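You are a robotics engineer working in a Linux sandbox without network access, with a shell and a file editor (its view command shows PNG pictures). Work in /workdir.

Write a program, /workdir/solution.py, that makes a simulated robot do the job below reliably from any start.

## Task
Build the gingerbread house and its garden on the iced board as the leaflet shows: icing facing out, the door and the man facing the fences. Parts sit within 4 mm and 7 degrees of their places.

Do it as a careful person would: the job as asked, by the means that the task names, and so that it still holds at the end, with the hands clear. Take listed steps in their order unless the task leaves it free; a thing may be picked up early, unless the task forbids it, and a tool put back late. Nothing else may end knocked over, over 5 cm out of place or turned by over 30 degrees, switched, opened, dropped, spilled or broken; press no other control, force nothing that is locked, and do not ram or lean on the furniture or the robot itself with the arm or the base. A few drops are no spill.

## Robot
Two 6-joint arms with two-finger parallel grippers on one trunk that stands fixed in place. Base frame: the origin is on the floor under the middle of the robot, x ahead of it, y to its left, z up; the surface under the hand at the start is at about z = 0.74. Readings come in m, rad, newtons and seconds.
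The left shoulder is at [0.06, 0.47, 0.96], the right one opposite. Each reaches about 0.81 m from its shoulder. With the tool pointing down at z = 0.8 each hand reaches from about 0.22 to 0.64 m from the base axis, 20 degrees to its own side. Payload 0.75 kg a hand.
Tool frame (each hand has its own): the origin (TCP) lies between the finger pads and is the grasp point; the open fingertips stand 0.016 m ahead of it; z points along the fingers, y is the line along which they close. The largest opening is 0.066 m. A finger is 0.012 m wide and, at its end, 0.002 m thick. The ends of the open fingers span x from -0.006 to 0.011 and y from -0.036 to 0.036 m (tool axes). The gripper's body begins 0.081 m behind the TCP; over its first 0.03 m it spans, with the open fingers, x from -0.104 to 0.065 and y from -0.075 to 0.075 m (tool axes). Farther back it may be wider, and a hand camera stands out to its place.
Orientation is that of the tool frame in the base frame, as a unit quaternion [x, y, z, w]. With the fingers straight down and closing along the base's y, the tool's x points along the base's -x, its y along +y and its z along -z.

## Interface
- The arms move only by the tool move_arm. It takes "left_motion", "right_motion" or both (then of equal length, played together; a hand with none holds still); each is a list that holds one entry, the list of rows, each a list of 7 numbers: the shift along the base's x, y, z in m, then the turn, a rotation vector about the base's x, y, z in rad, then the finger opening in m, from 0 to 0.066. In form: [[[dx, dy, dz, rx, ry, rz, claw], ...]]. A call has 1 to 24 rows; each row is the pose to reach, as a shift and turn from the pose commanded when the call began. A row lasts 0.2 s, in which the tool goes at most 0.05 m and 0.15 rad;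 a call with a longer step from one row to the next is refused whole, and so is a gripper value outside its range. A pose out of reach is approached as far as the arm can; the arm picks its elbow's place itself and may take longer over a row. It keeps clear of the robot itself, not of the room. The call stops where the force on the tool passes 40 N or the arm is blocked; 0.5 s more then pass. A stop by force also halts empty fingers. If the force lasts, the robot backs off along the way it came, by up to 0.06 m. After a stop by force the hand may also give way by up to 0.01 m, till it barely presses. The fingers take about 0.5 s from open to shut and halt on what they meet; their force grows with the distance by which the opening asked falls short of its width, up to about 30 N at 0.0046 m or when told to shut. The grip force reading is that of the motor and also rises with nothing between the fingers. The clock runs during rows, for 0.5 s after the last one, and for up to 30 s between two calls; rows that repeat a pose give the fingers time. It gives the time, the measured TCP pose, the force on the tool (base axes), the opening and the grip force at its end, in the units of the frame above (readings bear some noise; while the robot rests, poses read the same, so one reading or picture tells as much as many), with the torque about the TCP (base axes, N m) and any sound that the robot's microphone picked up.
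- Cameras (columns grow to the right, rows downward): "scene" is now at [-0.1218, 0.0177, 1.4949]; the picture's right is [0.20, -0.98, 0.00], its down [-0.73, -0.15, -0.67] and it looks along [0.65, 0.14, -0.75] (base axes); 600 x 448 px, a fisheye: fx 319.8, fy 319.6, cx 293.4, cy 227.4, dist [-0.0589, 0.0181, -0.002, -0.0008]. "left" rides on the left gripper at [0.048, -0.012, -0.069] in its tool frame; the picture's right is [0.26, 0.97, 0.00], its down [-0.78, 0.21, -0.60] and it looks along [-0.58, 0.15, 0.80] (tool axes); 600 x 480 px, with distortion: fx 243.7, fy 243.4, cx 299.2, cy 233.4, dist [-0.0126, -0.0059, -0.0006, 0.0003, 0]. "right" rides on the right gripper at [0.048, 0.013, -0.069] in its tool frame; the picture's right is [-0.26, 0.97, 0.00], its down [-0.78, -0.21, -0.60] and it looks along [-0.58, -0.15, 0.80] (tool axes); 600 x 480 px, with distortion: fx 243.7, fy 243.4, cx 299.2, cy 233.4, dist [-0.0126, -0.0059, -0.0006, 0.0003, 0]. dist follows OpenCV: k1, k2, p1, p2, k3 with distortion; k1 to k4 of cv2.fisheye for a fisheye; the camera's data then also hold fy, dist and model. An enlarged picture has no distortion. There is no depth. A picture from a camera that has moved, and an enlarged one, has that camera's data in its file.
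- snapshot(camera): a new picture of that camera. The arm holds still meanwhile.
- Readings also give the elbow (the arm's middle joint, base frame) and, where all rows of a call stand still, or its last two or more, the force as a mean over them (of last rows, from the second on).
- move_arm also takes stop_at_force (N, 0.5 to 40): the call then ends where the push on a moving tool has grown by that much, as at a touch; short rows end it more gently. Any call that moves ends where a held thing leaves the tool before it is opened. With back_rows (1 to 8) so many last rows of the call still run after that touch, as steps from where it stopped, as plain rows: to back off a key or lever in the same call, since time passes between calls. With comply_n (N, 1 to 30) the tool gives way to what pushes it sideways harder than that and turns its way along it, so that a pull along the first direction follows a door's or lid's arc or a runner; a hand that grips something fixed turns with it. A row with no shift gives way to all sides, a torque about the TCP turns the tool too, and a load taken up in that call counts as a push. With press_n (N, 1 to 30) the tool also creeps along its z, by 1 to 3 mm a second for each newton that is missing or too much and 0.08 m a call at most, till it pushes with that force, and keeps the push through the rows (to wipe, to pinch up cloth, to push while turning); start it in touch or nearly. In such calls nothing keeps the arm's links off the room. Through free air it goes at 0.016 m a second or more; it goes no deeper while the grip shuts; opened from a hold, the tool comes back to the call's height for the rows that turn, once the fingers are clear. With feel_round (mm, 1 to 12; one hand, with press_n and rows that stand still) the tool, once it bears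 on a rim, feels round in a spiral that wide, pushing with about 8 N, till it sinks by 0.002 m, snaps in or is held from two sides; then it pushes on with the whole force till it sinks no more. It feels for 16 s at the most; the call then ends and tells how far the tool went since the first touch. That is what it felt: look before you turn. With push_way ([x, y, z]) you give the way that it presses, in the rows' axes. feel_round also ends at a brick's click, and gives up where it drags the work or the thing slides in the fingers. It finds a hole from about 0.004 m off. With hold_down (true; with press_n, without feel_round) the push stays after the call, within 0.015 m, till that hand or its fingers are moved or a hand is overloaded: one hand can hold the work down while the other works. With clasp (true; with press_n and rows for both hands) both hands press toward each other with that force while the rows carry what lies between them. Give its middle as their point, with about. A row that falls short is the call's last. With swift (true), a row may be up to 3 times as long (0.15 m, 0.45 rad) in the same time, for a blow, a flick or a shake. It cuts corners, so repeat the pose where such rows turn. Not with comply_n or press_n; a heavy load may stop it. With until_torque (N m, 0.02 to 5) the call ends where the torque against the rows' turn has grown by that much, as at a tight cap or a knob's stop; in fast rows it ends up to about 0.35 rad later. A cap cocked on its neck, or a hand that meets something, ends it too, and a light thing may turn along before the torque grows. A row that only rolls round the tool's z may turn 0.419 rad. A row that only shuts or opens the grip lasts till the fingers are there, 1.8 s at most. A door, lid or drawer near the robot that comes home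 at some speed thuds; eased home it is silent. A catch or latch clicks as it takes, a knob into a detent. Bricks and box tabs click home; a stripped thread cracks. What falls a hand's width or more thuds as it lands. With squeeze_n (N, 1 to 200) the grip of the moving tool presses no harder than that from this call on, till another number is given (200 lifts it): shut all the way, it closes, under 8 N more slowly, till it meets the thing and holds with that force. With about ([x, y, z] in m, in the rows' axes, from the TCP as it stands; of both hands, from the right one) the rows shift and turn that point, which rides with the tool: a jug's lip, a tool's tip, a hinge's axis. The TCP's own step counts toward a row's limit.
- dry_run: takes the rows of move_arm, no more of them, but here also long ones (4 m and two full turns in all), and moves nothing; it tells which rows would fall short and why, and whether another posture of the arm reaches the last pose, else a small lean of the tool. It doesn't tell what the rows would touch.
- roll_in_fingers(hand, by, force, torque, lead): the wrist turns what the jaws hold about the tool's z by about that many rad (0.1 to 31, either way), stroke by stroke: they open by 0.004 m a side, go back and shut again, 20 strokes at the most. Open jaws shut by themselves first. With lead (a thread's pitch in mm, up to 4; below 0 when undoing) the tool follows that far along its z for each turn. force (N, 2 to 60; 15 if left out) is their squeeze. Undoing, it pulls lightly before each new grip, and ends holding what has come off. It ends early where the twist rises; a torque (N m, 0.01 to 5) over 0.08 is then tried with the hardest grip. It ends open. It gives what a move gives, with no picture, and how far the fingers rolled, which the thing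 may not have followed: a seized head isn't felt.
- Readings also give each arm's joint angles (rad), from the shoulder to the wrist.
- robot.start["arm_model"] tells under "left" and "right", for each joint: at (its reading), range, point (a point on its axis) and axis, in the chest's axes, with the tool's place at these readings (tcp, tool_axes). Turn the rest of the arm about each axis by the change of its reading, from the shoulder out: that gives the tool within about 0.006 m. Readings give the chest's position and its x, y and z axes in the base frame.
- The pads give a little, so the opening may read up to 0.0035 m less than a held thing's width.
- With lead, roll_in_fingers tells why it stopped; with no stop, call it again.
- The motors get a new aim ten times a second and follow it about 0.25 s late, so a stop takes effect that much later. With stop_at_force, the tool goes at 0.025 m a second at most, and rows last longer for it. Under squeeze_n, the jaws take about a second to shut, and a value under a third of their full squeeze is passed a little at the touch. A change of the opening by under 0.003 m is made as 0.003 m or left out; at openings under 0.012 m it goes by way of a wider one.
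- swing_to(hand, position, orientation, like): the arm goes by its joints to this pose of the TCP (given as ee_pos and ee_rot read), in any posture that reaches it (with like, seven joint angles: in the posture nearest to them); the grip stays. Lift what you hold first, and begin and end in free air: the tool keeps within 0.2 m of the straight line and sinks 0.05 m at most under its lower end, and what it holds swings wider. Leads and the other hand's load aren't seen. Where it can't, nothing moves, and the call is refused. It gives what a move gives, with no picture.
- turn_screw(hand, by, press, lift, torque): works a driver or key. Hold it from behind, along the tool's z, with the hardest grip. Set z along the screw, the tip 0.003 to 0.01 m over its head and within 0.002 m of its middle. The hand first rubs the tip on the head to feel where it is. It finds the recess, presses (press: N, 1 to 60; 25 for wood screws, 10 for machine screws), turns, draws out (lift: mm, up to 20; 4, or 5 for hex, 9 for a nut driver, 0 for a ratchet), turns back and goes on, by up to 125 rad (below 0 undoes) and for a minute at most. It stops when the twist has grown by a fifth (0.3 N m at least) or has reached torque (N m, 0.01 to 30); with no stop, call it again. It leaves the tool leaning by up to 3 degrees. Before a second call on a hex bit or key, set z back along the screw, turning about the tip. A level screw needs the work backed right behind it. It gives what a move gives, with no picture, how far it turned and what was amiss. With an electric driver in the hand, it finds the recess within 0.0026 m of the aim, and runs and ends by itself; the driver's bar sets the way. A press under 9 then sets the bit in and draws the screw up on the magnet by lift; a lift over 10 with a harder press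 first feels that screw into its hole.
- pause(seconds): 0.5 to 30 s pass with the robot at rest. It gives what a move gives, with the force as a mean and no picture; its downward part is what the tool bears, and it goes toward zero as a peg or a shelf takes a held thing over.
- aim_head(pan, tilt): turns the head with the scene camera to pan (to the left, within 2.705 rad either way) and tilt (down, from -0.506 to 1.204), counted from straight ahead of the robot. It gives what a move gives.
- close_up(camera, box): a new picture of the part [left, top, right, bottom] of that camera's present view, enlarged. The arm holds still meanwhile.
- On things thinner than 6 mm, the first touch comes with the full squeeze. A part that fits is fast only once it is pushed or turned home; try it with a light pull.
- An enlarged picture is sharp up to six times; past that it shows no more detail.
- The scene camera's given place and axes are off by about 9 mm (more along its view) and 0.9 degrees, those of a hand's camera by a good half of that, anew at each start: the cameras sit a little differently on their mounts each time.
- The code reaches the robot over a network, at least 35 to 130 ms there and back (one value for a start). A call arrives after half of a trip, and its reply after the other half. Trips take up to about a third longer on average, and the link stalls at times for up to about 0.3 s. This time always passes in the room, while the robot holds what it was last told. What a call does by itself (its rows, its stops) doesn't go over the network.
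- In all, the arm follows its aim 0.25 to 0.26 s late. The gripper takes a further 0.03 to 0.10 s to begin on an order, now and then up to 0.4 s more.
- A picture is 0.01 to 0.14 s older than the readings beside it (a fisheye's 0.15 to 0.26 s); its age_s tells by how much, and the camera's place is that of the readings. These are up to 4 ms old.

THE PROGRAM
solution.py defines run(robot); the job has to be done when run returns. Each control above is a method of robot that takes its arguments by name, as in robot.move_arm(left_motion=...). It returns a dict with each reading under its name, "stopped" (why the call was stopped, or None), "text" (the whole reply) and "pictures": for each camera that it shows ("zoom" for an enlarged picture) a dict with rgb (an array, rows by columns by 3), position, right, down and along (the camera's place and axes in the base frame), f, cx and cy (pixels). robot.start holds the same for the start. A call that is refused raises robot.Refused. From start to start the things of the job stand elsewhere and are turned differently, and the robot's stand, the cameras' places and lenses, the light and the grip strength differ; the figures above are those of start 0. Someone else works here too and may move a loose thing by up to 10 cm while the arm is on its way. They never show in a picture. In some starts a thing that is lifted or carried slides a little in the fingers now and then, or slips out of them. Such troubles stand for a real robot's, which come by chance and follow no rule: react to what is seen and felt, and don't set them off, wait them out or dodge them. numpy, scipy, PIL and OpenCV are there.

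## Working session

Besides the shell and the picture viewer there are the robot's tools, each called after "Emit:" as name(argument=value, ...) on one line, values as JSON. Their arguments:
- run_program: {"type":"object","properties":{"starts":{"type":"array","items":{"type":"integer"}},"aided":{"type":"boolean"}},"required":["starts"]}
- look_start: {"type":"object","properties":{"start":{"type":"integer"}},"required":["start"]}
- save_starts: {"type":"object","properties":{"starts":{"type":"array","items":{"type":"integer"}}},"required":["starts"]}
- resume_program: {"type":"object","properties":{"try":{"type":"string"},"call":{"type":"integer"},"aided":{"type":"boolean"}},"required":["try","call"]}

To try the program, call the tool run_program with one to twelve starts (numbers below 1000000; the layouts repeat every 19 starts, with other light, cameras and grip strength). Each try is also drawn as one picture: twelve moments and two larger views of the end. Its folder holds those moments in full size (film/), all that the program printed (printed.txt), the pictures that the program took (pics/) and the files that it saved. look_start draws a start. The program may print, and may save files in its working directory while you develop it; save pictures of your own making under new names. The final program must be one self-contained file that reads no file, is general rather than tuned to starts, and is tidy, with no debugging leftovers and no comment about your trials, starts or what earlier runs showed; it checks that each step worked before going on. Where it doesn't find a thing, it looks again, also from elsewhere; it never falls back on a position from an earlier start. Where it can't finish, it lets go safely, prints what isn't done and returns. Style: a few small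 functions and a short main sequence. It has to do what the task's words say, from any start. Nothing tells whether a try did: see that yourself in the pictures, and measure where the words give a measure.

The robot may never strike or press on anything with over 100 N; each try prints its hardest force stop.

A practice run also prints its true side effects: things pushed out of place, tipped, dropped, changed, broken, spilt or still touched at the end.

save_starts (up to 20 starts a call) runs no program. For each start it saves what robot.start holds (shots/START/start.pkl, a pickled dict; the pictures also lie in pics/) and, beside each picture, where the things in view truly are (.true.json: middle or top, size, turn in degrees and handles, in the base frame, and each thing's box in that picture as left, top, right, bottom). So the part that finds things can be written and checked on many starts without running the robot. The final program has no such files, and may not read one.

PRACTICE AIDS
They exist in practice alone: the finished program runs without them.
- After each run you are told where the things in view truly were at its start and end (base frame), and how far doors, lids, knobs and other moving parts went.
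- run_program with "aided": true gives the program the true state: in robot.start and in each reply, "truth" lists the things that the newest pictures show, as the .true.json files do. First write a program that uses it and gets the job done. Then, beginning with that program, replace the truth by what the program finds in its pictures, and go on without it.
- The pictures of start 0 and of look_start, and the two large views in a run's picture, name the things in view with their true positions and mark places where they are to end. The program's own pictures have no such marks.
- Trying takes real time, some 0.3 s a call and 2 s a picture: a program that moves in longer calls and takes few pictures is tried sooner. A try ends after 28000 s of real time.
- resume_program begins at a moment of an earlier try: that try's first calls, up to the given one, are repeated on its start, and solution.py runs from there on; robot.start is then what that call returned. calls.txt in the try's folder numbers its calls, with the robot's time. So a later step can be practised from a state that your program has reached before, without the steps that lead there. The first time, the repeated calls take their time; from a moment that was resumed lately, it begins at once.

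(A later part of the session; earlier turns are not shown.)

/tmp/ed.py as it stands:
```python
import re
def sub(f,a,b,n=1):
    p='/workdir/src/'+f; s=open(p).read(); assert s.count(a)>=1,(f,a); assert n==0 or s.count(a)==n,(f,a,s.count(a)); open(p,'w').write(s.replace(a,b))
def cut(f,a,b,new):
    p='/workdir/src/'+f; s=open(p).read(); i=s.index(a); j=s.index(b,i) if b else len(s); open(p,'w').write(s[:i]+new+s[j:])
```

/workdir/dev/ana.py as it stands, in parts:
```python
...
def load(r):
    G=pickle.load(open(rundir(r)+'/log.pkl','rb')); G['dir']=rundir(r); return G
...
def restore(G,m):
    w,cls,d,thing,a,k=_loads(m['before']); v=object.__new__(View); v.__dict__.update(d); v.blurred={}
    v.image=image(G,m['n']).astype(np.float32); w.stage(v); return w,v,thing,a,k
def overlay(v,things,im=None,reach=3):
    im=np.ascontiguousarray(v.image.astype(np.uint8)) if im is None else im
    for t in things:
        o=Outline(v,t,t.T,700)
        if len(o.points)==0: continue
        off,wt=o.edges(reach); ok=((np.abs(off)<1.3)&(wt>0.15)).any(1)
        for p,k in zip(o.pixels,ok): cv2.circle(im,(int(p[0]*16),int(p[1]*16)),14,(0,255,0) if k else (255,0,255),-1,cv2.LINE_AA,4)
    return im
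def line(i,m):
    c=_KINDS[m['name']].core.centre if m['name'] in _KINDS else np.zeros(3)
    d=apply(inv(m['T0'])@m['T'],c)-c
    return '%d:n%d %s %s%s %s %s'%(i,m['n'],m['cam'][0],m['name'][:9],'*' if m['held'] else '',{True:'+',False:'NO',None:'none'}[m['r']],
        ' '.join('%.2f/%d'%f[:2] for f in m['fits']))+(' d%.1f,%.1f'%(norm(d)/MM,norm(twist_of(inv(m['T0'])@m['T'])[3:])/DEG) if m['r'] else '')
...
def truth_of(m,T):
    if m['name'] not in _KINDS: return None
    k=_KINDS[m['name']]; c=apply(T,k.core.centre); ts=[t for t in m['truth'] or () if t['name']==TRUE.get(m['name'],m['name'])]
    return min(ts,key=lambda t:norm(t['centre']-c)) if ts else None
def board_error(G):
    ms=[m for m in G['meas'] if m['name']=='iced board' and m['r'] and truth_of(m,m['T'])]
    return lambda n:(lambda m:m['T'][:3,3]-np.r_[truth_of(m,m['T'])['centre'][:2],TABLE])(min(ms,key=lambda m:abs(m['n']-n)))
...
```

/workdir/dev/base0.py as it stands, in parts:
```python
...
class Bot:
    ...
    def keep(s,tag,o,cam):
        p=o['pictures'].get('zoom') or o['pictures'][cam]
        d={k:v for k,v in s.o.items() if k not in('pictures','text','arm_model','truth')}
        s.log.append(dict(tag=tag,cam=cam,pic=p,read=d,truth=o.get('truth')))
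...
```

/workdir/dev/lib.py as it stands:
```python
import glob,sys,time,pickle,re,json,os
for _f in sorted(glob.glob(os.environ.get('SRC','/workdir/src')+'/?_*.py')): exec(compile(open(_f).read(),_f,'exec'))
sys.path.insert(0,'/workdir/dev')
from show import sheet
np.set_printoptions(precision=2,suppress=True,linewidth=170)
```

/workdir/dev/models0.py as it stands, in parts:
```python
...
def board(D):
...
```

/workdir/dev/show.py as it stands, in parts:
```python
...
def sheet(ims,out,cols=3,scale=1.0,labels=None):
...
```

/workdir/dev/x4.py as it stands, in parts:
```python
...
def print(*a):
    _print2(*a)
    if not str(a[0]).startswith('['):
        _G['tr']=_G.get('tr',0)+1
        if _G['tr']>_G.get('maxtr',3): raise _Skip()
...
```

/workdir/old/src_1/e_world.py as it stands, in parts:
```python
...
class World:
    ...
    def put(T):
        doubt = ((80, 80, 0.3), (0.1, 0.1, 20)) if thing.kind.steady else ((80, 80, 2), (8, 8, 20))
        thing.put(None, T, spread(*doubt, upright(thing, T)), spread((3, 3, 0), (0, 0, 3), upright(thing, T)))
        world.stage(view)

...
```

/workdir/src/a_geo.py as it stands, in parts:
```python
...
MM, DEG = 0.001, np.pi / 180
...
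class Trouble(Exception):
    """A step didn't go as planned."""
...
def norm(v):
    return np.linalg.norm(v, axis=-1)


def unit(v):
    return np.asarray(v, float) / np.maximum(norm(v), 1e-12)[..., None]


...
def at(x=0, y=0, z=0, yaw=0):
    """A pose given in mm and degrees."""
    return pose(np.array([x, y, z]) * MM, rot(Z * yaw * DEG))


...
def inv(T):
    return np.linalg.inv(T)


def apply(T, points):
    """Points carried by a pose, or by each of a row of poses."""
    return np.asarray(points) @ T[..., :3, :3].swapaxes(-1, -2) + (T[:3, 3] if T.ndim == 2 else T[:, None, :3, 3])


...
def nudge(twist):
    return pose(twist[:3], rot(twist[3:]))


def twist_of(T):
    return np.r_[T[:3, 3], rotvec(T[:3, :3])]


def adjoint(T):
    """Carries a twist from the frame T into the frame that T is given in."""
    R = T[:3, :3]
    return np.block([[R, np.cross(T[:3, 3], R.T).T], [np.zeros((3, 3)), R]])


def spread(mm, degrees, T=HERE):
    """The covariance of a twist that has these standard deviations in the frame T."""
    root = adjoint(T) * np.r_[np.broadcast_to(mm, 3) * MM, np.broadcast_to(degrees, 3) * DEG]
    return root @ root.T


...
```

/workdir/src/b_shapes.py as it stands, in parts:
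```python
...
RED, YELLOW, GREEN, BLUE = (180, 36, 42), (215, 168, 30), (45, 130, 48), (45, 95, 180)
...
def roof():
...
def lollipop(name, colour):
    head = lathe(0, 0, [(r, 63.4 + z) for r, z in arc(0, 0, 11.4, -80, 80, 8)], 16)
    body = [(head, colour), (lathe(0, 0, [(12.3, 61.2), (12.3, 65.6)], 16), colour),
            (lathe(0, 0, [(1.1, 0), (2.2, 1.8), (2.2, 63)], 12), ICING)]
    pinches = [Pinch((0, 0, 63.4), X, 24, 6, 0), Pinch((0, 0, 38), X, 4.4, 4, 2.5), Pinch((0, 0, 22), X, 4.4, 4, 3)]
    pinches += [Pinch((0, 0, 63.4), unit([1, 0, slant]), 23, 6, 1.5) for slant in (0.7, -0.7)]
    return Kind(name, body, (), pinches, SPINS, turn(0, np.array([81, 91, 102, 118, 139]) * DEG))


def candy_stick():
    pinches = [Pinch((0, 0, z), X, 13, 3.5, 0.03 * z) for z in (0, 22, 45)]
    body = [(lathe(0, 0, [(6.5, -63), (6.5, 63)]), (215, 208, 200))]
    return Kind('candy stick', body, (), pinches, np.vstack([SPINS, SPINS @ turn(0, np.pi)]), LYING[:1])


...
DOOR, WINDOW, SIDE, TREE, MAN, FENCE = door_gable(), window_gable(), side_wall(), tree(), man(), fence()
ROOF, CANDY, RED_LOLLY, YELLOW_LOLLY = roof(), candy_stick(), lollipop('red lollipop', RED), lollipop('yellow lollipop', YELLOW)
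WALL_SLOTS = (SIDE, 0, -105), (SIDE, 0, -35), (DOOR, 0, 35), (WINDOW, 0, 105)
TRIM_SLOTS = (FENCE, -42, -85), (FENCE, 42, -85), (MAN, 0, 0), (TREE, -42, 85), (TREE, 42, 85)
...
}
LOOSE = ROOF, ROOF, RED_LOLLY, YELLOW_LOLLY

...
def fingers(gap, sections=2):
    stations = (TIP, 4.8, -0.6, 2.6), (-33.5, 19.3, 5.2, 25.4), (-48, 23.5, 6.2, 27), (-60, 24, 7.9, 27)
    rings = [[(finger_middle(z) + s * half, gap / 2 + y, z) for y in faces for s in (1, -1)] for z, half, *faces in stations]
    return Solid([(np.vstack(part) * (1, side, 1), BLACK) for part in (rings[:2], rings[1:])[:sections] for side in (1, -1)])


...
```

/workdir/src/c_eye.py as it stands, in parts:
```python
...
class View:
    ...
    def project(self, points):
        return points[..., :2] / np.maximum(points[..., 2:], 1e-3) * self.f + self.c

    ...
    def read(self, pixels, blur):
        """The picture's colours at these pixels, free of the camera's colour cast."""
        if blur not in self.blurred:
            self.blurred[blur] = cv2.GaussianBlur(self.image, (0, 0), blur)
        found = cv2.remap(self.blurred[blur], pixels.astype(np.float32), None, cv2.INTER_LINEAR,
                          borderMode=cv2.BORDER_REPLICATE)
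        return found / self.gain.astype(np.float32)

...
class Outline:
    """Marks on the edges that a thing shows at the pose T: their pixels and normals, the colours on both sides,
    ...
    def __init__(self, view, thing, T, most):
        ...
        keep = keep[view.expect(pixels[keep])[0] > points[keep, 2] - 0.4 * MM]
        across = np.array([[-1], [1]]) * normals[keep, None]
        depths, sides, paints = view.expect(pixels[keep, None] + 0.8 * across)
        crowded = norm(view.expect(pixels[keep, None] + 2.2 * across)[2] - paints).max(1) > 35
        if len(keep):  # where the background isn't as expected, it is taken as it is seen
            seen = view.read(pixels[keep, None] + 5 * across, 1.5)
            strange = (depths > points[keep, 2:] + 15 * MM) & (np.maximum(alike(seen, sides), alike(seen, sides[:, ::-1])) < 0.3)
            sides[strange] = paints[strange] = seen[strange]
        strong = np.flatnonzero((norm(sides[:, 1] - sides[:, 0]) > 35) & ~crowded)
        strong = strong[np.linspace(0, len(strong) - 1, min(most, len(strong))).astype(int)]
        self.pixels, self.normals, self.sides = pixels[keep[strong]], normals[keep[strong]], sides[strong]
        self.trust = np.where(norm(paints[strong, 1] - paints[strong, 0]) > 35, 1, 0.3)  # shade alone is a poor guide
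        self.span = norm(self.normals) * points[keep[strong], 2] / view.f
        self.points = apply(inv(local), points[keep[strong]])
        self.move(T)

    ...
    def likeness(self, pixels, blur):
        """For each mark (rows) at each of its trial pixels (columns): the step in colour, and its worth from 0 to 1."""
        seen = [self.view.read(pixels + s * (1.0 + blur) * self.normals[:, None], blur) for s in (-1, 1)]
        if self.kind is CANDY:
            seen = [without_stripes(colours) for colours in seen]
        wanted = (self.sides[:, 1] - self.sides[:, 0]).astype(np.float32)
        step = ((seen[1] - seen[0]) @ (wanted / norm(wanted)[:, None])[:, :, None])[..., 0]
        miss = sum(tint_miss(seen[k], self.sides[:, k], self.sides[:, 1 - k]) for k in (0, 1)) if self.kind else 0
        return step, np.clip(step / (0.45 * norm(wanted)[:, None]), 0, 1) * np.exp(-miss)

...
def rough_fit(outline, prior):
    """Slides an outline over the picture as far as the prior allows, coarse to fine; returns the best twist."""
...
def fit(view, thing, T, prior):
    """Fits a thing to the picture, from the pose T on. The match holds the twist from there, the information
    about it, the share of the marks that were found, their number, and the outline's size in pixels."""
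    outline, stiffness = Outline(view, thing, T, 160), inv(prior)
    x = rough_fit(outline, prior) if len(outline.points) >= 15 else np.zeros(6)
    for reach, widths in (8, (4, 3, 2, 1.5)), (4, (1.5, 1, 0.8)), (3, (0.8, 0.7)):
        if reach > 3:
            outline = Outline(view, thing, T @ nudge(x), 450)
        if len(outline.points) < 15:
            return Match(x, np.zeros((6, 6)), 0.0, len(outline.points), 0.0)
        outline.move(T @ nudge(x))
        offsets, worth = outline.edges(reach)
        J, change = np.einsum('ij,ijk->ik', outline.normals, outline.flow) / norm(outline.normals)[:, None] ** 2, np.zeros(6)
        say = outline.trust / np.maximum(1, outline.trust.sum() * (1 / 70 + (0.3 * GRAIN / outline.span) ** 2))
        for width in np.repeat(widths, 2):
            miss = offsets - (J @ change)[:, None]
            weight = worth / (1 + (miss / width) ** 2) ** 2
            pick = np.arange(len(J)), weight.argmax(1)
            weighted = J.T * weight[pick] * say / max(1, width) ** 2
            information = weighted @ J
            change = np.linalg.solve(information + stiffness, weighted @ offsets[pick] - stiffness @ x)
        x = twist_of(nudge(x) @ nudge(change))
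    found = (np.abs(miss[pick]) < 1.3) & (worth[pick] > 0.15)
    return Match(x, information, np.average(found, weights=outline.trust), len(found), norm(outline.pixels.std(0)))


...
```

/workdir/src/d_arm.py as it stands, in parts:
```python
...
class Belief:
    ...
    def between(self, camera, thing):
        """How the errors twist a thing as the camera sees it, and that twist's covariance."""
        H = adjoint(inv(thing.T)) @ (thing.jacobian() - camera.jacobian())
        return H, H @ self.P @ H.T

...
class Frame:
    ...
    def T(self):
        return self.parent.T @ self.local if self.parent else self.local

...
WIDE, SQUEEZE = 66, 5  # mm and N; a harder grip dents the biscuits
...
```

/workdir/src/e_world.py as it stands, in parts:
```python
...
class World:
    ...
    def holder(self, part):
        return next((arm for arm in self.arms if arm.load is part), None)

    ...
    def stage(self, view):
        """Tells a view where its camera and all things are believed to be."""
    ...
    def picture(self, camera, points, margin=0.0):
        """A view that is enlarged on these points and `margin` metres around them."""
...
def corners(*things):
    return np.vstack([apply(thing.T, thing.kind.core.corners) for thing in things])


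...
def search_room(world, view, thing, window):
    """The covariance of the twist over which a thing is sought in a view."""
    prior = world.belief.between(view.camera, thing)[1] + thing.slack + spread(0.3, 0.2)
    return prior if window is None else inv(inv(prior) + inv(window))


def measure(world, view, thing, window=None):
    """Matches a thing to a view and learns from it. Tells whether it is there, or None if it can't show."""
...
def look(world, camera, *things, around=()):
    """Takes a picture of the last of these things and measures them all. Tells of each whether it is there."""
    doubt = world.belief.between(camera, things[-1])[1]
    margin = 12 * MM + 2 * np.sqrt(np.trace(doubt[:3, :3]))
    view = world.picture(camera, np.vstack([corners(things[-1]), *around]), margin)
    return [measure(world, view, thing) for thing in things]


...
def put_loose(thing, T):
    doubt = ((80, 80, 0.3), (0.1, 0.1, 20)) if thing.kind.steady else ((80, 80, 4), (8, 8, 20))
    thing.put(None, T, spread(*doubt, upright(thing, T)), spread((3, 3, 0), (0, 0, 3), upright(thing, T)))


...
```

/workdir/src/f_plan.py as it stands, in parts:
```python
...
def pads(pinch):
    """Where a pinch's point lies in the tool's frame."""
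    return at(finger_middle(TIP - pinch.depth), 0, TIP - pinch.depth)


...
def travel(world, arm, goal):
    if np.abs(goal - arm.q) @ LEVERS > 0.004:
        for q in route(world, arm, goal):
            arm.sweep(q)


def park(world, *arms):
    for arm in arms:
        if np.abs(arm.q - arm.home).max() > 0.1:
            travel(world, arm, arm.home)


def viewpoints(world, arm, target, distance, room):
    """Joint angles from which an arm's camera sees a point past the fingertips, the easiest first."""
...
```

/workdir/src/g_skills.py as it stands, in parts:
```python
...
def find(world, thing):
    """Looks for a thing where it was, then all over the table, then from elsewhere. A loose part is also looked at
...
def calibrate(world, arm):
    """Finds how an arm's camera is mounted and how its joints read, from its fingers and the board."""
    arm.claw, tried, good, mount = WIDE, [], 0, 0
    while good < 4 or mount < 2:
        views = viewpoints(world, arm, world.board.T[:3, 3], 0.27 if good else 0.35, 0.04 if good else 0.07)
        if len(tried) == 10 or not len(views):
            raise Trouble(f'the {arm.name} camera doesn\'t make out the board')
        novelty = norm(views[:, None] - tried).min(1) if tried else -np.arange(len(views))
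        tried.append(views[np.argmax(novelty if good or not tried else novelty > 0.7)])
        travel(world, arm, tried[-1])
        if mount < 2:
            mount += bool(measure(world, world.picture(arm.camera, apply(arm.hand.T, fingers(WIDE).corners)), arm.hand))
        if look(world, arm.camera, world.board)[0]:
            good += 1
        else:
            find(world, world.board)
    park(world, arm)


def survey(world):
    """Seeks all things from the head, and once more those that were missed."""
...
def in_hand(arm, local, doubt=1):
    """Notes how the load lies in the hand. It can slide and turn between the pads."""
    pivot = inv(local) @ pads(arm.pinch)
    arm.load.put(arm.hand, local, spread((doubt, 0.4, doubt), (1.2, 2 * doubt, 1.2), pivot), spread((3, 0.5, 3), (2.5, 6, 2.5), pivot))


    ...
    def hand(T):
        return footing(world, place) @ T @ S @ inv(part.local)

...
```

```bash
cd /workdir; for r in 11:43 11:46 11:31; do echo "== $r"; SRC=/workdir/old/src_2 timeout 100 python dev/ana.py $r ls | grep -E '#' | tr '\n' ';' | cut -c1-900; echo; done; SRC=/workdir/old/src_2 timeout 100 python dev/ana.py 11:46 tr 0 400 lolli | grep '\*' | cut -c1-170
```

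```text
== 11:43
#50 layout 5 unknown [];#54 pick_up right red lollipop;#64 put_down right red lollipop;#78 DONE 9 0.18 t=162;#86 pick_up right yellow lollipop;#96 put_down right yellow lollipop;#107 !! the yellow lollipop doesn't go in;#107 put_down right yellow lollipop;#121 !! the yellow lollipop isn't where it should be;#136 pick_up right yellow lollipop;#143 !! the yellow lollipop isn't where it should be;#153 pick_up right yellow lollipop;#160 !! the yellow lollipop isn't where it should be;#160 SKIP 10 yellow lollipop ;#164 misfits [0.19, 29.02];

== 11:46
#56 layout 8 unknown ['yellow lollipop'];#60 pick_up right red lollipop;#70 put_down right red lollipop;#84 DONE 9 0.10 t=156;#104 !! no grip gets the yellow lollipop to its place;#110 pick_up right yellow lollipop;#120 put_down right yellow lollipop;#131 !! the yellow lollipop doesn't go in;#131 put_down right yellow lollipop;#145 !! the yellow lollipop isn't where it should be;#164 pick_up right yellow lollipop;#174 hand_over right yellow lollipop;#189 put_down left yellow lollipop;#199 !! the yellow lollipop doesn't go in;#199 SKIP 10 yellow lollipop ;#201 pick_up right fence;#211 put_down right fence;#225 DONE 13 0.12 t=384;#230 misfits [0.13, inf, 0.26];

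== 11:31
#48 layout 12 unknown [];#52 pick_up right red lollipop;#62 put_down right red lollipop;#67 hand_over right red lollipop;#82 put_down left red lollipop;#95 DONE 9 0.26 t=169;#102 pick_up right yellow lollipop;#113 put_down right yellow lollipop;#127 DONE 10 0.30 t=220;#132 misfits [0.28, 0.45];

26:n69 s red lolli* + 0.96/123 d2.0,0.8 | before [ 1.5 -2.5  1.3] y28 t91 | after [ 0.2 -1.4  0.2] y29 t91 | true 29.0 88
27:n70 r red lolli* + 0.54/114 d0.4,0.1 | before [ 0.2 -2.4  0.2] y29 t91 | after [ 0.  -2.2  0.6] y29 t91 | true 29.0 88
29:n73 s red lolli* + 0.63/128 0.62/104 d5.2,2.4 | before [ 2.4 -3.6 -0.6] y150 t0 | after [-0.6  0.2  1.1] y150 t3 | true -165.0 2
31:n74 r red lolli* NO 0.48/121 | before [ 1.8 -0.1 -1.6] y149 t3 | after [ 1.8 -0.1 -1.6] y149 t3 | true -165.0 2
33:n76 r red lolli* NO 0.45/114 | before [ 1.7 -0.  -1.6] y150 t0 | after [ 1.7 -0.  -1.6] y150 t0 | true -164.0 1
35:n78 r red lolli* NO 0.47/118 | before [ 0.5 -0.3 -1.3] y150 t0 | after [ 0.5 -0.3 -1.3] y150 t0 | true -164.0 2
37:n80 r red lolli* NO 0.47/122 | before [ 0.7  0.9 -1. ] y150 t0 | after [ 0.7  0.9 -1. ] y150 t0 | true -164.0 2
50:n119 s yellow lo* NO 0.21/142 | before [-1.6  1.7 -0.1] y18 t81 | after [-1.6  1.7 -0.1] y18 t81 | true 178.0 84
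51:n120 r yellow lo* NO 0.32/189 | before [-1.6  1.7 -0.1] y18 t81 | after [-1.6  1.7 -0.1] y18 t81 | true 178.0 84
53:n124 s yellow lo* + 0.60/180 d1.8,1.2 | before [ 4.  -0.5 -4.1] y180 t0 | after [ 4.6  1.  -3.4] y180 t1 | true -68.0 8
55:n125 r yellow lo* NO 0.49/151 | before [ 4.   1.1 -3.2] y-180 t1 | after [ 4.   1.1 -3.2] y-180 t1 | true -68.0 8
57:n127 r yellow lo* NO 0.42/156 | before [ 4.7  1.  -2.1] y-180 t0 | after [ 4.7  1.  -2.1] y-180 t0 | true -68.0 8
59:n129 r yellow lo* NO 0.15/125 | before [ 6.   2.2 -3.1] y180 t1 | after [ 6.   2.2 -3.1] y180 t1 | true -70.0 11
61:n133 s yellow lo* + 0.53/175 0.63/158 d4.8,11.8 | before [ 6.6  2.2 -2.9] y180 t0 | after [ 7.4 -2.5 -2.5] y174 t10 | true -70.0 13
63:n134 r yellow lo* NO 0.34/180 | before [ 7.  -2.6 -2.4] y175 t10 | after [ 7.  -2.6 -2.4] y175 t10 | true -70.0 13
65:n136 r yellow lo* NO 0.30/182 | before [ 6.9 -2.3 -3.5] y180 t0 | after [ 6.9 -2.3 -3.5] y180 t0 | true -65.0 11
67:n138 r yellow lo* NO 0.34/166 | before [ 7.  -2.4 -3.2] y180 t0 | after [ 7.  -2.4 -3.2] y180 t0 | true -65.0 11
69:n140 r yellow lo* NO 0.39/153 | before [ 7.8 -3.6 -3.8] y180 t0 | after [ 7.8 -3.6 -3.8] y180 t0 | true -64.0 12
86:n173 s yellow lo* + 0.70/134 d0.8,1.2 | before [-0.2  0.6 -2.6] y129 t140 | after [ 0.1 -0.  -2.2] y129 t139 | true 23.0 138
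87:n174 r yellow lo* NO 0.27/92 | before [ 0.1 -0.  -3.2] y129 t139 | after [ 0.1 -0.  -3.2] y129 t139 | true 23.0 138
88:n176 s yellow lo* + 0.75/127 d1.1,0.2 | before [ 1.9  0.8 -5.2] y180 t83 | after [ 2.9  0.7 -4.7] y180 t83 | true -12.0 83
89:n177 r yellow lo* NO 0.22/84 | before [ 2.9  0.7 -4.7] y180 t83 | after [ 2.9  0.7 -4.7] y180 t83 | true -12.0 83
91:n179 l yellow lo* + 0.86/74 d0.5,0.3 | before [ 2.8  1.2 -2.9] y180 t83 | after [ 2.3  1.1 -2.9] y-180 t83 | true -12.0 83
93:n181 l yellow lo* + 0.80/85 d0.3,0.2 | before [ 2.2  1.1 -1.9] y-180 t83 | after [ 2.4  1.1 -2.1] y-180 t83 | true -12.0 83
94:n188 s yellow lo* + 0.80/135 d1.4,1.0 | before [ 2.2  1.  -0.9] y-180 t83 | after [ 1.4  0.1 -1.7] y180 t82 | true -12.0 83
95:n189 l yellow lo* NO 0.47/66 | before [ 1.4  0.1 -1.7] y180 t82 | after [ 1.4  0.1 -1.7] y180 t82 | true -12.0 83
97:n192 s yellow lo* + 0.68/126 0.70/122 d3.5,4.0 | before [-0.2  0.7 -1.5] y-0 t1 | after [-0.2 -2.6 -0.3] y-0 t4 | true 102.0 0
99:n193 l yellow lo* + 0.85/68 d0.1,0.1 | before [-0.8 -2.  -0.7] y-0 t4 | after [-0.9 -1.9 -0.7] y-0 t4 | true 102.0 0
101:n195 l yellow lo* + 0.77/61 d0.0,0.0 | before [-1.2 -2.6 -0.1] y-0 t0 | after [-1.2 -2.6 -0.1] y-0 t0 | true 102.0 3
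103:n197 l yellow lo* + 0.85/59 d0.1,0.0 | before [-1.4 -4.5 -2. ] y-0 t1 | after [-1.4 -4.5 -1.9] y-0 t1 | true 104.0 8
```

```bash
cd /workdir; SRC=/workdir/old/src_2 timeout 100 python dev/ana.py 11:46 see 4 0.6 27r 30r 31r 35r 51r 53r 55r 59r 87r 97r 99r 103r
```

```text
(no output)
```

View /workdir/pics/m.png

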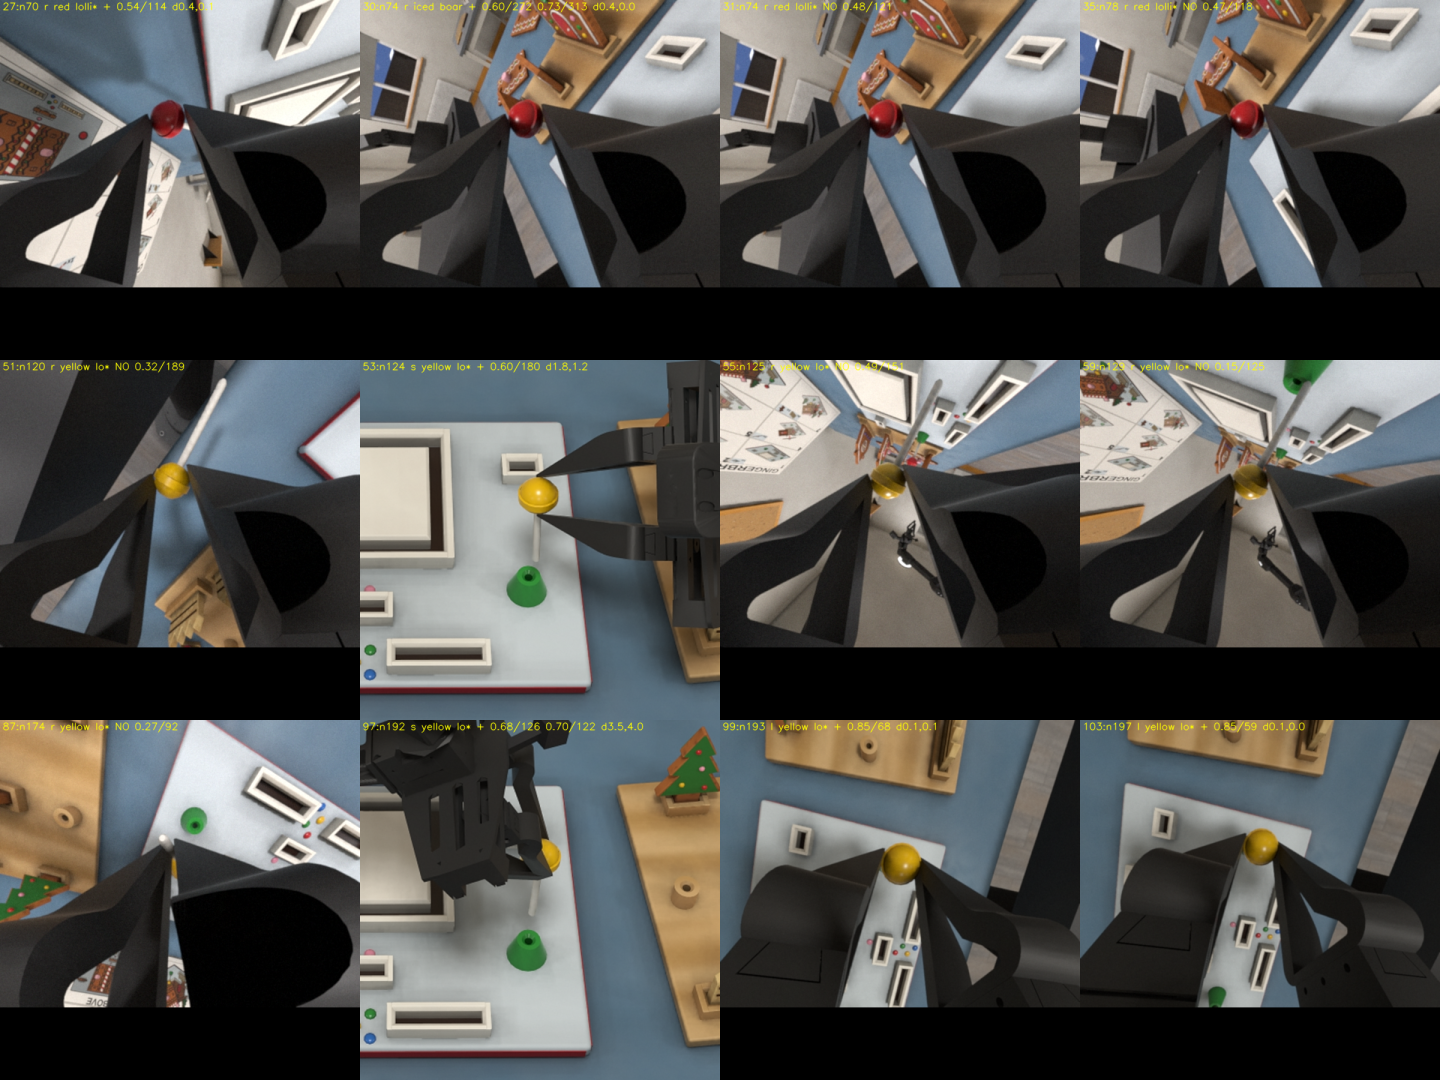

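```bash
cd /workdir; cat dev/lib.py; cat > /tmp/e1.py <<'EOF'
exec(open('/tmp/ed.py').read())
# sign-free stick
sub('c_eye.py',"""        strong = np.flatnonzero((norm(sides[:, 1] - sides[:, 0]) > 35) & ~crowded)
        strong = strong[np.linspace(0, len(strong) - 1, min(most, len(strong))).astype(int)]
        self.pixels, self.normals, self.sides = pixels[keep[strong]], normals[keep[strong]], sides[strong]
        self.trust = np.where(norm(paints[strong, 1] - paints[strong, 0]) > 35, 1, 0.3)  # shade alone is a poor guide
""","""        pale = (np.ptp(paints, axis=2) < 30).all(1) & (paints.min((1, 2)) > 100) & (self.kind in LOLLIES)
        strong = np.flatnonzero(((norm(sides[:, 1] - sides[:, 0]) > 35) | pale) & ~crowded)
        strong = strong[np.linspace(0, len(strong) - 1, min(most, len(strong))).astype(int)]
        self.pixels, self.normals, self.sides = pixels[keep[strong]], normals[keep[strong]], sides[strong]
        self.pale = pale[strong, None]  # a white stick may show lighter or darker than a pale ground
        self.trust = np.where(norm(paints[strong, 1] - paints[strong, 0]) > 35, 1, 0.3)  # shade alone is a poor guide
""")
sub('c_eye.py',"""        step = ((seen[1] - seen[0]) @ (wanted / norm(wanted)[:, None])[:, :, None])[..., 0]
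""","""        step = ((seen[1] - seen[0]) @ unit(wanted).astype(np.float32)[:, :, None])[..., 0]
        if self.pale.any():
            step = np.where(self.pale, norm(seen[1] - seen[0]), step)
""")
sub('c_eye.py',"np.clip(step / (0.45 * norm(wanted)[:, None]), 0, 1)","np.clip(step / np.where(self.pale, 35, 0.45 * norm(wanted)[:, None]), 0, 1)")
sub('b_shapes.py',"""ROOF, CANDY, RED_LOLLY, YELLOW_LOLLY = roof(), candy_stick(), lollipop('red lollipop', RED), lollipop('yellow lollipop', YELLOW)
""","""ROOF, CANDY = roof(), candy_stick()
LOLLIES = RED_LOLLY, YELLOW_LOLLY = lollipop('red lollipop', RED), lollipop('yellow lollipop', YELLOW)
""")
sub('b_shapes.py',"LOOSE = ROOF, ROOF, RED_LOLLY, YELLOW_LOLLY","LOOSE = ROOF, ROOF, *LOLLIES")
sub('b_shapes.py',"np.array([81, 91, 102, 118, 139])","np.array([81, 91, 102, 118, 139, 68])")
sub('e_world.py',"((80, 80, 4), (8, 8, 20))","((80, 80, 4), (12, 12, 20))")
sub('g_skills.py',"""    pivot = inv(local) @ pads(arm.pinch)
    arm.load.put(arm.hand, local, spread((doubt, 0.4, doubt), (1.2, 2 * doubt, 1.2), pivot), spread((3, 0.5, 3), (2.5, 6, 2.5), pivot))
""","""    pivot, ball = inv(local) @ pads(arm.pinch), arm.load.kind in LOLLIES and arm.pinch.width > 20
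    play = np.array((4, 6, 4) if ball else (1.2, 2, 1.2))
    arm.load.put(arm.hand, local, spread((doubt, 0.4, doubt), play * (1, doubt, 1), pivot), spread((3, 0.5, 3), 1.3 * play + (1, 3.4, 1), pivot))
""")
cut('g_skills.py',"    arm.claw, tried, good, mount = WIDE","    park(world, arm)\n\n\ndef survey","""    arm.claw, tried, good = WIDE, [], 0
    while good < 4:
        views = viewpoints(world, arm, world.board.T[:3, 3], 0.27 if good else 0.35, 0.04 if good else 0.07)
        if len(tried) == 10 or not len(views):
            raise Trouble(f'the {arm.name} camera doesn\\'t make out the board')
        novelty = norm(views[:, None] - tried).min(1) if tried else -np.arange(len(views))
        tried.append(views[np.argmax(novelty if good or not tried else novelty > 0.7)])
        travel(world, arm, tried[-1])
        measure(world, world.picture(arm.camera, apply(arm.hand.T, fingers(WIDE).corners)), arm.hand)
        if look(world, arm.camera, world.board)[0]:
            good += 1
        else:
            find(world, world.board)
""")
EOF
python /tmp/e1.py; cat > dev/t28.py <<'EOF'
# re-measure held lollipops with the wide in-hand prior
import sys
__name__='x'
exec(open('/workdir/dev/ana.py').read())
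f0=fit; fits=[]
def fit(*a,**k):
    r=f0(*a,**k); fits.append(r); return r
for R in sys.argv[1:]:
    G=load(R); be=board_error(G); print('==',R)
    for i,m in enumerate(G['meas']):
        if 'lolli' in m['name'] and m['held']:
            w,v,t,a,k=restore(G,m); arm=w.holder(t); in_hand(arm,t.local); fits.clear(); t0=time.process_time(); r=measure(w,v,t,*a,**k); tr=truth_of(m,t.T)
            e=lambda T:'%.1f t%.0f'%(norm(apply(T,t.kind.core.centre)-tr['centre']-be(m['n']))/MM,np.degrees(np.arccos(T[2,2])))
            print(i,m['cam'][0],'w%d'%arm.pinch.width,'old',m['r'],'%.2f'%m['fits'][-1][0],'new',r,'%.2f/%d'%(fits[-1].share,fits[-1].count),'|',e(m['T0']),'>',e(t.T),'true t',tr['tilt'],'%.1fs'%(time.process_time()-t0))
EOF
timeout 300 python dev/t28.py 11:46 11:43
```

```text
import glob,sys,time,pickle,re,json,os
for _f in sorted(glob.glob(os.environ.get('SRC','/workdir/src')+'/?_*.py')): exec(compile(open(_f).read(),_f,'exec'))
sys.path.insert(0,'/workdir/dev')
from show import sheet
np.set_printoptions(precision=2,suppress=True,linewidth=170)
== 11:46
26 s w23 old True 0.96 new True 0.96/123 | 3.2 t91 > 1.2 t89 true t 88 0.4s
27 r w23 old True 0.54 new True 0.53/113 | 2.4 t91 > 2.6 t92 true t 88 0.3s
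29 s w23 old True 0.62 new True 0.95/91 | 4.4 t0 > 0.4 t3 true t 2 0.4s
31 r w23 old False 0.48 new True 0.57/114 | 2.4 t3 > 2.2 t3 true t 2 0.3s
33 r w23 old False 0.45 new True 0.51/115 | 2.3 t0 > 1.7 t2 true t 1 0.3s
35 r w23 old False 0.47 new True 0.54/116 | 1.4 t0 > 1.3 t1 true t 2 0.3s
37 r w23 old False 0.47 new True 0.57/109 | 1.5 t0 > 1.2 t0 true t 2 0.3s
50 s w23 old False 0.21 new False 0.37/153 | 2.3 t81 > 2.3 t81 true t 84 0.5s
51 r w23 old False 0.32 new True 0.82/186 | 2.3 t81 > 2.6 t82 true t 84 0.6s
53 s w23 old True 0.60 new True 0.92/173 | 5.7 t0 > 5.3 t4 true t 8 0.6s
55 r w23 old False 0.49 new False 0.50/170 | 5.3 t1 > 5.3 t1 true t 8 0.4s
57 r w23 old False 0.42 new True 0.63/182 | 5.2 t0 > 1.7 t6 true t 8 0.7s
59 r w23 old False 0.15 new True 0.52/156 | 7.1 t1 > 4.4 t8 true t 11 0.6s
61 s w23 old True 0.63 new True 0.84/168 | 7.5 t0 > 7.8 t7 true t 13 0.6s
63 r w23 old False 0.34 new False 0.49/188 | 7.9 t10 > 7.9 t10 true t 13 0.4s
65 r w23 old False 0.30 new False 0.48/188 | 8.1 t0 > 8.1 t0 true t 11 0.3s
67 r w23 old False 0.34 new False 0.45/199 | 8.0 t0 > 8.0 t0 true t 11 0.2s
69 r w23 old False 0.39 new False 0.46/170 | 9.5 t0 > 9.5 t0 true t 12 0.4s
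86 s w4 old True 0.70 new True 0.75/127 | 2.7 t140 > 2.1 t139 true t 138 0.2s
87 r w4 old False 0.27 new False 0.25/86 | 3.2 t139 > 3.2 t139 true t 138 0.2s
88 s w4 old True 0.75 new True 0.77/133 | 5.6 t83 > 5.4 t83 true t 83 0.2s
89 r w4 old False 0.22 new False 0.25/76 | 5.5 t83 > 5.5 t83 true t 83 0.2s
91 l w4 old True 0.86 new True 0.83/73 | 4.2 t83 > 4.1 t83 true t 83 0.1s
93 l w4 old True 0.80 new True 0.79/84 | 3.1 t83 > 3.4 t83 true t 83 0.2s
94 s w24 old True 0.80 new True 0.81/148 | 2.6 t83 > 2.3 t83 true t 83 0.3s
95 l w24 old False 0.47 new True 0.55/67 | 2.2 t82 > 2.5 t82 true t 83 0.2s
97 s w24 old True 0.70 new True 0.85/113 | 1.7 t1 > 1.1 t1 true t 0 0.4s
99 l w24 old True 0.85 new True 0.86/63 | 2.3 t4 > 1.9 t3 true t 0 0.2s
101 l w24 old True 0.77 new True 0.84/55 | 2.9 t0 > 2.7 t0 true t 3 0.2s
103 l w24 old True 0.85 new True 0.92/60 | 5.1 t1 > 4.9 t1 true t 8 0.2s
== 11:43
27 s w23 old False 0.35 new False 0.37/76 | 1.4 t81 > 1.4 t81 true t 81 0.2s
28 r w23 old True 0.61 new True 0.63/106 | 1.4 t81 > 1.4 t81 true t 81 0.2s
30 s w23 old True 0.55 new True 0.84/93 | 1.3 t0 > 2.2 t1 true t 0 0.2s
32 r w23 old True 0.70 new True 0.70/121 | 1.4 t0 > 1.3 t0 true t 0 0.3s
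34 r w23 old True 0.66 new True 0.63/111 | 1.3 t0 > 1.8 t1 true t 0 0.3s
36 r w23 old True 0.67 new True 0.62/119 | 2.0 t0 > 2.2 t1 true t 1 0.3s
38 r w23 old True 0.65 new True 0.62/119 | 1.3 t0 > 1.4 t1 true t 1 0.3s
45 s w24 old True 1.00 new True 0.97/35 | 5.0 t89 > 3.9 t98 true t 101 0.2s
46 r w24 old True 0.74 new True 0.81/169 | 5.5 t93 > 5.3 t98 true t 101 0.8s
48 s w24 old None 0.00 new None 0.00/0 | 2.2 t1 > 2.2 t1 true t 8 0.0s
50 r w24 old True 0.60 new True 0.68/180 | 1.1 t1 > 2.2 t5 true t 8 0.7s
52 r w24 old True 0.69 new True 0.77/177 | 1.2 t0 > 1.7 t6 true t 8 0.8s
54 r w24 old True 0.59 new True 0.75/181 | 3.5 t1 > 1.5 t7 true t 11 0.7s
56 s w24 old None 0.00 new None 0.00/0 | 3.3 t0 > 3.3 t0 true t 12 0.0s
58 r w24 old True 0.56 new True 0.68/180 | 3.2 t0 > 0.9 t6 true t 12 0.7s
60 r w24 old True 0.59 new True 0.69/173 | 3.2 t0 > 1.8 t7 true t 12 0.8s
62 r w24 old True 0.59 new True 0.68/154 | 3.4 t0 > 2.4 t2 true t 14 0.6s
64 r w24 old True 0.62 new True 0.71/134 | 4.9 t0 > 4.5 t1 true t 17 0.5s
```

```bash
cd /workdir; cat > dev/t29.py <<'EOF'
import sys
__name__='x'
exec(open('/workdir/dev/ana.py').read())
ims=[];lab=[]
for a in sys.argv[1:]:
    R,i=a.rsplit(':',1); G=load(R); m=G['meas'][int(i)]
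    w,v,t,a,k=restore(G,m); arm=w.holder(t); in_hand(arm,t.local)
    mt=fit(v,t,t.T,search_room(w,v,t,None)); t.local=t.local@nudge(mt.twist); w.stage(v)
    im=overlay(v,[t]); p=v.project(apply(inv(v.T),corners(t))); c=(p.min(0)+p.max(0))/2; h=int((p.max(0)-p.min(0)).max()/2+25)
    im=cv2.getRectSubPix(im,(2*h,2*h),tuple(map(float,c))); ims.append(cv2.resize(im,(400,400),interpolation=cv2.INTER_CUBIC)); lab.append('%s %.2f/%d'%(i,mt.share,mt.count))
sheet(ims,'/workdir/pics/m.png',4,1,lab)
EOF
timeout 200 python dev/t29.py 11:46:31 11:46:50 11:46:55 11:46:65 11:46:87 11:43:27 11:43:50 11:43:62
```

```text
(no output)
```

View /workdir/pics/m.png

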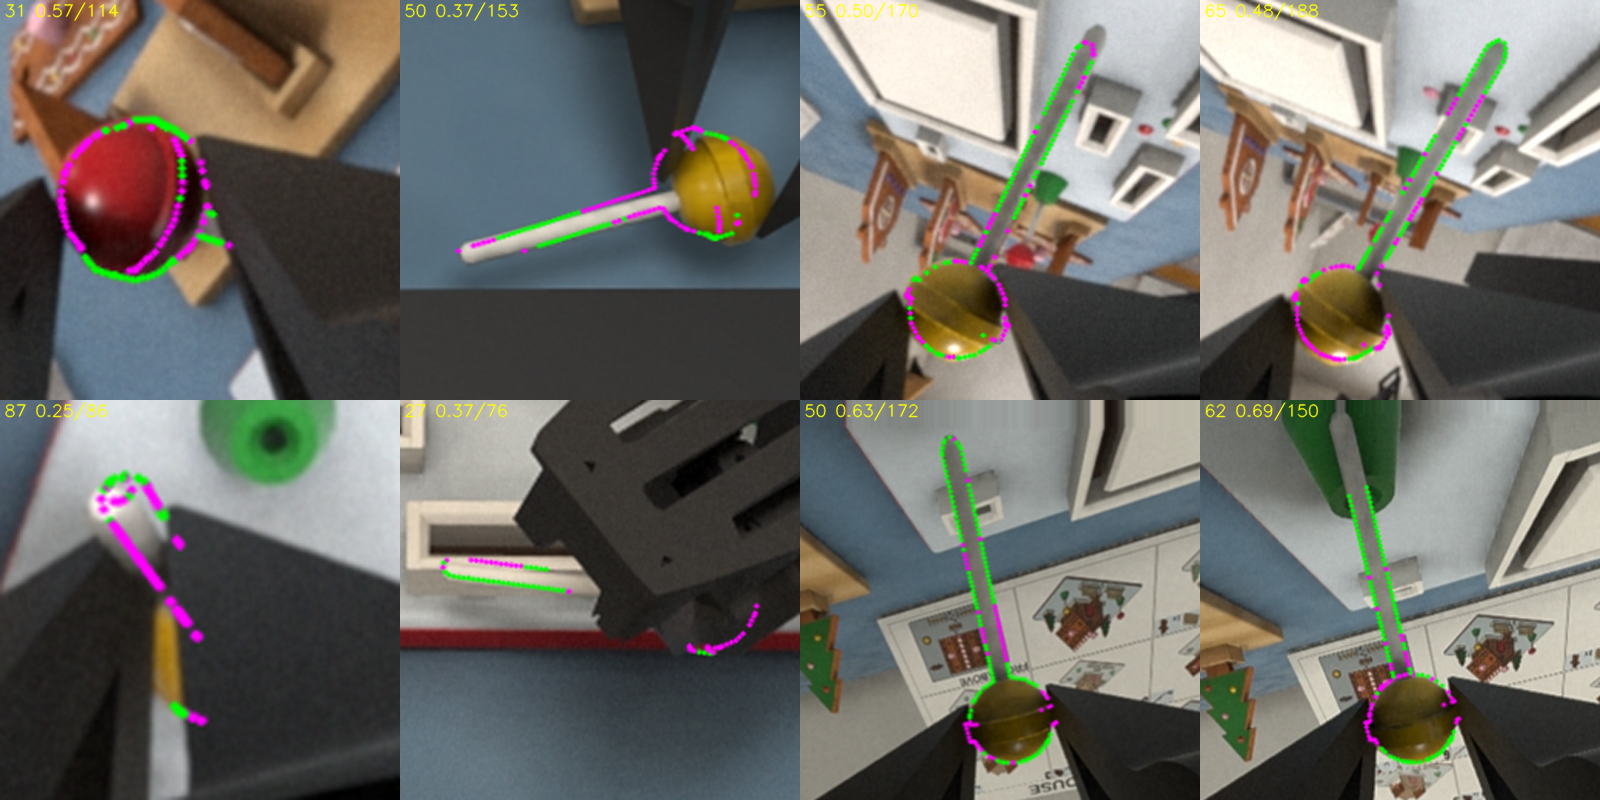

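```bash
cd /workdir; cat > /tmp/t.py <<'EOF'
__name__='x'
exec(open('/workdir/dev/ana.py').read())
G=load('11:46'); m=G['meas'][50]
w,v,t,a,k=restore(G,m); arm=w.holder(t); in_hand(arm,t.local)
P=search_room(w,v,t,None); A=adjoint(inv(t.T@at(z=63.4))@t.T); print('sd at ball',np.sqrt(np.diag(A@P@A.T))/np.r_[[MM]*3,[DEG]*3])
print('doubt',np.sqrt(np.diag(A@w.belief.between(v.camera,t)[1]@A.T))/np.r_[[MM]*3,[DEG]*3])
o=Outline(v,t,t.T,160); root=np.linalg.cholesky(P); print(np.linalg.svd((o.flow@root).reshape(-1,6)/np.sqrt(len(o.flow)))[1])
x=rough_fit(o,P); print('rough',A@x/np.r_[[MM]*3,[DEG]*3])
mt=fit(v,t,t.T,P+spread(3,0)); print(mt.share,A@mt.twist/np.r_[[MM]*3,[DEG]*3], 'mahal',np.sqrt(mt.twist@inv(P)@mt.twist))
print(arm.q,arm.offsets/DEG, arm.hand.T[:3,3])
for i in range(44,53): print(line(i,G['meas'][i]))
EOF
timeout 100 python /tmp/t.py
```

```text
sd at ball [ 2.63  3.84  3.3  11.25  7.4   9.48]
doubt [1.91 2.37 2.17 5.45 4.04 4.78]
[9.67 6.77 4.06 1.51 0.92 0.17]
rough [-2.53 -0.94  3.26  6.54 -4.23 -1.01]
0.7726315789473683 [-2.67 -0.34  3.4   4.3  -4.9  -1.52] mahal 2.3817924855636674
[0.76 0.3  2.18 0.57 0.88 1.01] [ 1.16  0.2   0.35 -3.23 -0.24  2.99] [ 0.22 -0.2   0.8 ]
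44:n97 r yellow lo NO 0.19/109
45:n104 r yellow lo + 0.76/187 d2.9,1.1
46:n107 s yellow lo + 0.99/47 0.99/47 d5.9,1.3
47:n110 r yellow lo + 0.93/196 d0.5,0.4
48:n112 r yellow lo + 0.98/167 d1.8,0.3
49:n114 r yellow lo + 0.93/157 d0.7,0.0
50:n119 s yellow lo* NO 0.21/142
51:n120 r yellow lo* NO 0.32/189
52:n124 s iced boar + 0.93/450 d0.2,0.0
```

```bash
cd /workdir; cat >> /tmp/t.py <<'EOF'
O0=Outline
class Outline(O0):
    def move(s,T):
        O0.move(s,T); print('  move',len(s.points),A@twist_of(inv(t.T)@T)/np.r_[[MM]*3,[DEG]*3])
w.stage(v); mt=fit(v,t,t.T,P); print(mt.share)
w.stage(v); mt=fit(v,t,t.T,P+spread(3,0)); print(mt.share)
im=overlay(v,[t]); t.local=t.local@nudge(mt.twist); w.stage(v); sheet([im,overlay(v,[t])],'/workdir/pics/m.png',2,1.2,['a','b'])
EOF
timeout 100 python /tmp/t.py | tail -18
```

```text
51:n120 r yellow lo* NO 0.32/189
52:n124 s iced boar + 0.93/450 d0.2,0.0
  move 147 [ 0. -0.  0.  0.  0.  0.]
  move 167 [-2.53 -0.94  3.26  6.54 -4.23 -1.01]
  move 167 [-2.53 -0.94  3.26  6.54 -4.23 -1.01]
  move 153 [-0.26  0.18 -0.07  2.58 -2.37 -1.27]
  move 153 [-0.26  0.18 -0.07  2.58 -2.37 -1.27]
  move 153 [-0.74 -0.3   0.25  3.13 -3.02 -1.65]
0.37220670391061456
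  move 147 [ 0. -0.  0.  0.  0.  0.]
  move 151 [-3.13 -0.53  3.41  4.6  -4.86 -0.99]
  move 151 [-3.13 -0.53  3.41  4.6  -4.86 -0.99]
  move 153 [-2.54 -0.27  3.21  4.18 -4.74 -1.51]
  move 153 [-2.54 -0.27  3.21  4.18 -4.74 -1.51]
  move 153 [-2.77 -0.35  3.52  4.02 -5.11 -1.25]
0.7726315789473683
  move 147 [ 0. -0.  0.  0.  0.  0.]
  move 152 [-0. -0. -0.  0.  0. -0.]
```

```bash
cd /workdir; python - <<'EOF'
exec(open('/tmp/ed.py').read())
sub('c_eye.py',"weighted @ offsets[pick] - stiffness @ x)","weighted @ offsets[pick] - stiffness @ x / max(1, width) ** 2)")
EOF
timeout 200 python dev/t28.py 11:46 | awk '{print $1,$2,$7,$8,$10,$11,$13,$14,$17}' | paste - - ; (timeout 380 python dev/reg.py 'board|tree|fence|side|door|roof|stand' 11:32 11:46 2>&1 | tail -30)
```

```text
== 11:46       	26 s new True | 3.2 > 1.2 t
27 r new True | 2.4 > 2.6 t	29 s new True | 4.4 > 0.4 t
31 r new False | 2.4 > 2.4 t	33 r new True | 2.3 > 1.6 t
35 r new True | 1.4 > 1.2 t	37 r new True | 1.5 > 1.2 t
50 s new False | 2.3 > 2.3 t	51 r new True | 2.3 > 2.5 t
53 s new True | 5.7 > 4.8 t	55 r new False | 5.3 > 5.3 t
57 r new True | 5.2 > 1.7 t	59 r new False | 7.1 > 7.1 t
61 s new True | 7.5 > 6.3 t	63 r new True | 7.9 > 1.2 t
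65 r new False | 8.1 > 8.1 t	67 r new False | 8.0 > 8.0 t
69 r new False | 9.5 > 9.5 t	86 s new True | 2.7 > 2.0 t
87 r new False | 3.2 > 3.2 t	88 s new True | 5.6 > 5.4 t
89 r new False | 5.5 > 5.5 t	91 l new True | 4.2 > 4.0 t
93 l new True | 3.1 > 3.4 t	94 s new True | 2.6 > 2.3 t
95 l new None | 2.2 > 2.2 t	97 s new True | 1.7 > 1.1 t
99 l new True | 2.3 > 1.9 t	101 l new True | 2.9 > 2.7 t
103 l new True | 5.1 > 4.9 t	
door gabl h  n 13 ok   5>  5 none 7 share 0.37>0.32 min 0.00>0.00 mm 1.4/5.3>1.4/5.3 deg 0.2/5.0>0.2/5.0 cpu 0.15
door gabl h* n  5 ok   5>  5 none 0 share 0.68>0.70 min 0.67>0.65 mm 1.9/2.4>1.9/2.4 deg 0.2/0.4>0.2/0.3 cpu 0.34
door gabl s  n  3 ok   3>  3 none 0 share 0.91>0.92 min 0.91>0.92 mm 1.4/1.5>1.4/1.5 deg 0.1/0.2>0.2/0.2 cpu 0.49
door gabl s* n  2 ok   2>  2 none 0 share 0.94>0.95 min 0.93>0.94 mm 1.6/1.9>1.6/1.9 deg 0.3/0.4>0.4/0.5 cpu 0.36
fence     h  n  3 ok   3>  3 none 0 share 0.56>0.64 min 0.51>0.56 mm 0.6/0.6>0.6/1.3 deg 0.7/0.8>0.7/0.7 cpu 0.21
fence     h* n  5 ok   2>  2 none 0 share 0.44>0.46 min 0.32>0.34 mm 1.2/3.5>1.2/3.5 deg 0.9/9.0>1.0/9.0 cpu 0.24
fence     s  n  1 ok   1>  1 none 0 share 0.82>0.82 min 0.82>0.82 mm 0.7/0.7>0.7/0.7 deg 0.4/0.4>0.4/0.4 cpu 0.35
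fence     s* n  2 ok   2>  2 none 0 share 0.80>0.80 min 0.70>0.71 mm 1.8/2.3>1.8/2.2 deg 0.6/0.7>0.6/0.7 cpu 0.28
iced boar h  n 59 ok  57> 58 none 0 share 0.82>0.82 min 0.49>0.48 mm 0.7/0.7>0.7/0.7 deg 0.1/0.7>0.1/0.7 cpu 0.43
iced boar s  n 15 ok  15> 15 none 0 share 0.90>0.91 min 0.82>0.81 mm 0.7/0.7>0.7/0.7 deg 0.1/0.2>0.1/0.2 cpu 0.34
roof      s  n  4 ok   4>  4 none 0 share 0.93>0.93 min 0.91>0.91 mm 2.5/2.7>2.5/2.7 deg 0.6/1.1>0.6/1.1 cpu 1.04
side wall h  n  6 ok   6>  6 none 0 share 0.81>0.80 min 0.76>0.70 mm 1.6/2.1>1.6/2.1 deg 0.3/1.0>0.3/0.4 cpu 0.26
side wall h* n 16 ok  15> 14 none 0 share 0.75>0.69 min 0.45>0.40 mm 1.7/3.0>1.7/3.0 deg 0.5/1.3>0.4/1.3 cpu 0.26
side wall s  n  2 ok   2>  2 none 0 share 0.88>0.89 min 0.79>0.80 mm 1.5/1.5>1.5/1.5 deg 0.6/0.6>0.6/0.6 cpu 0.22
side wall s* n  7 ok   7>  7 none 0 share 0.94>0.94 min 0.73>0.73 mm 1.8/2.9>1.8/2.9 deg 0.5/0.6>0.5/0.6 cpu 0.29
trimmings h  n  2 ok   2>  2 none 0 share 0.75>0.75 min 0.75>0.75 mm 1.3/1.3>1.3/1.3 deg 0.6/0.6>0.6/0.6 cpu 0.43
trimmings s  n  2 ok   2>  2 none 0 share 0.80>0.80 min 0.79>0.80 mm ->- deg ->- cpu 0.29
wall stan h  n  8 ok   5>  5 none 0 share 0.57>0.57 min 0.46>0.44 mm 1.1/1.3>1.1/1.3 deg 0.3/0.3>0.3/0.3 cpu 0.33
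wall stan s  n  3 ok   2>  2 none 0 share 0.81>0.81 min 0.07>0.08 mm ->- deg ->- cpu 0.38
```

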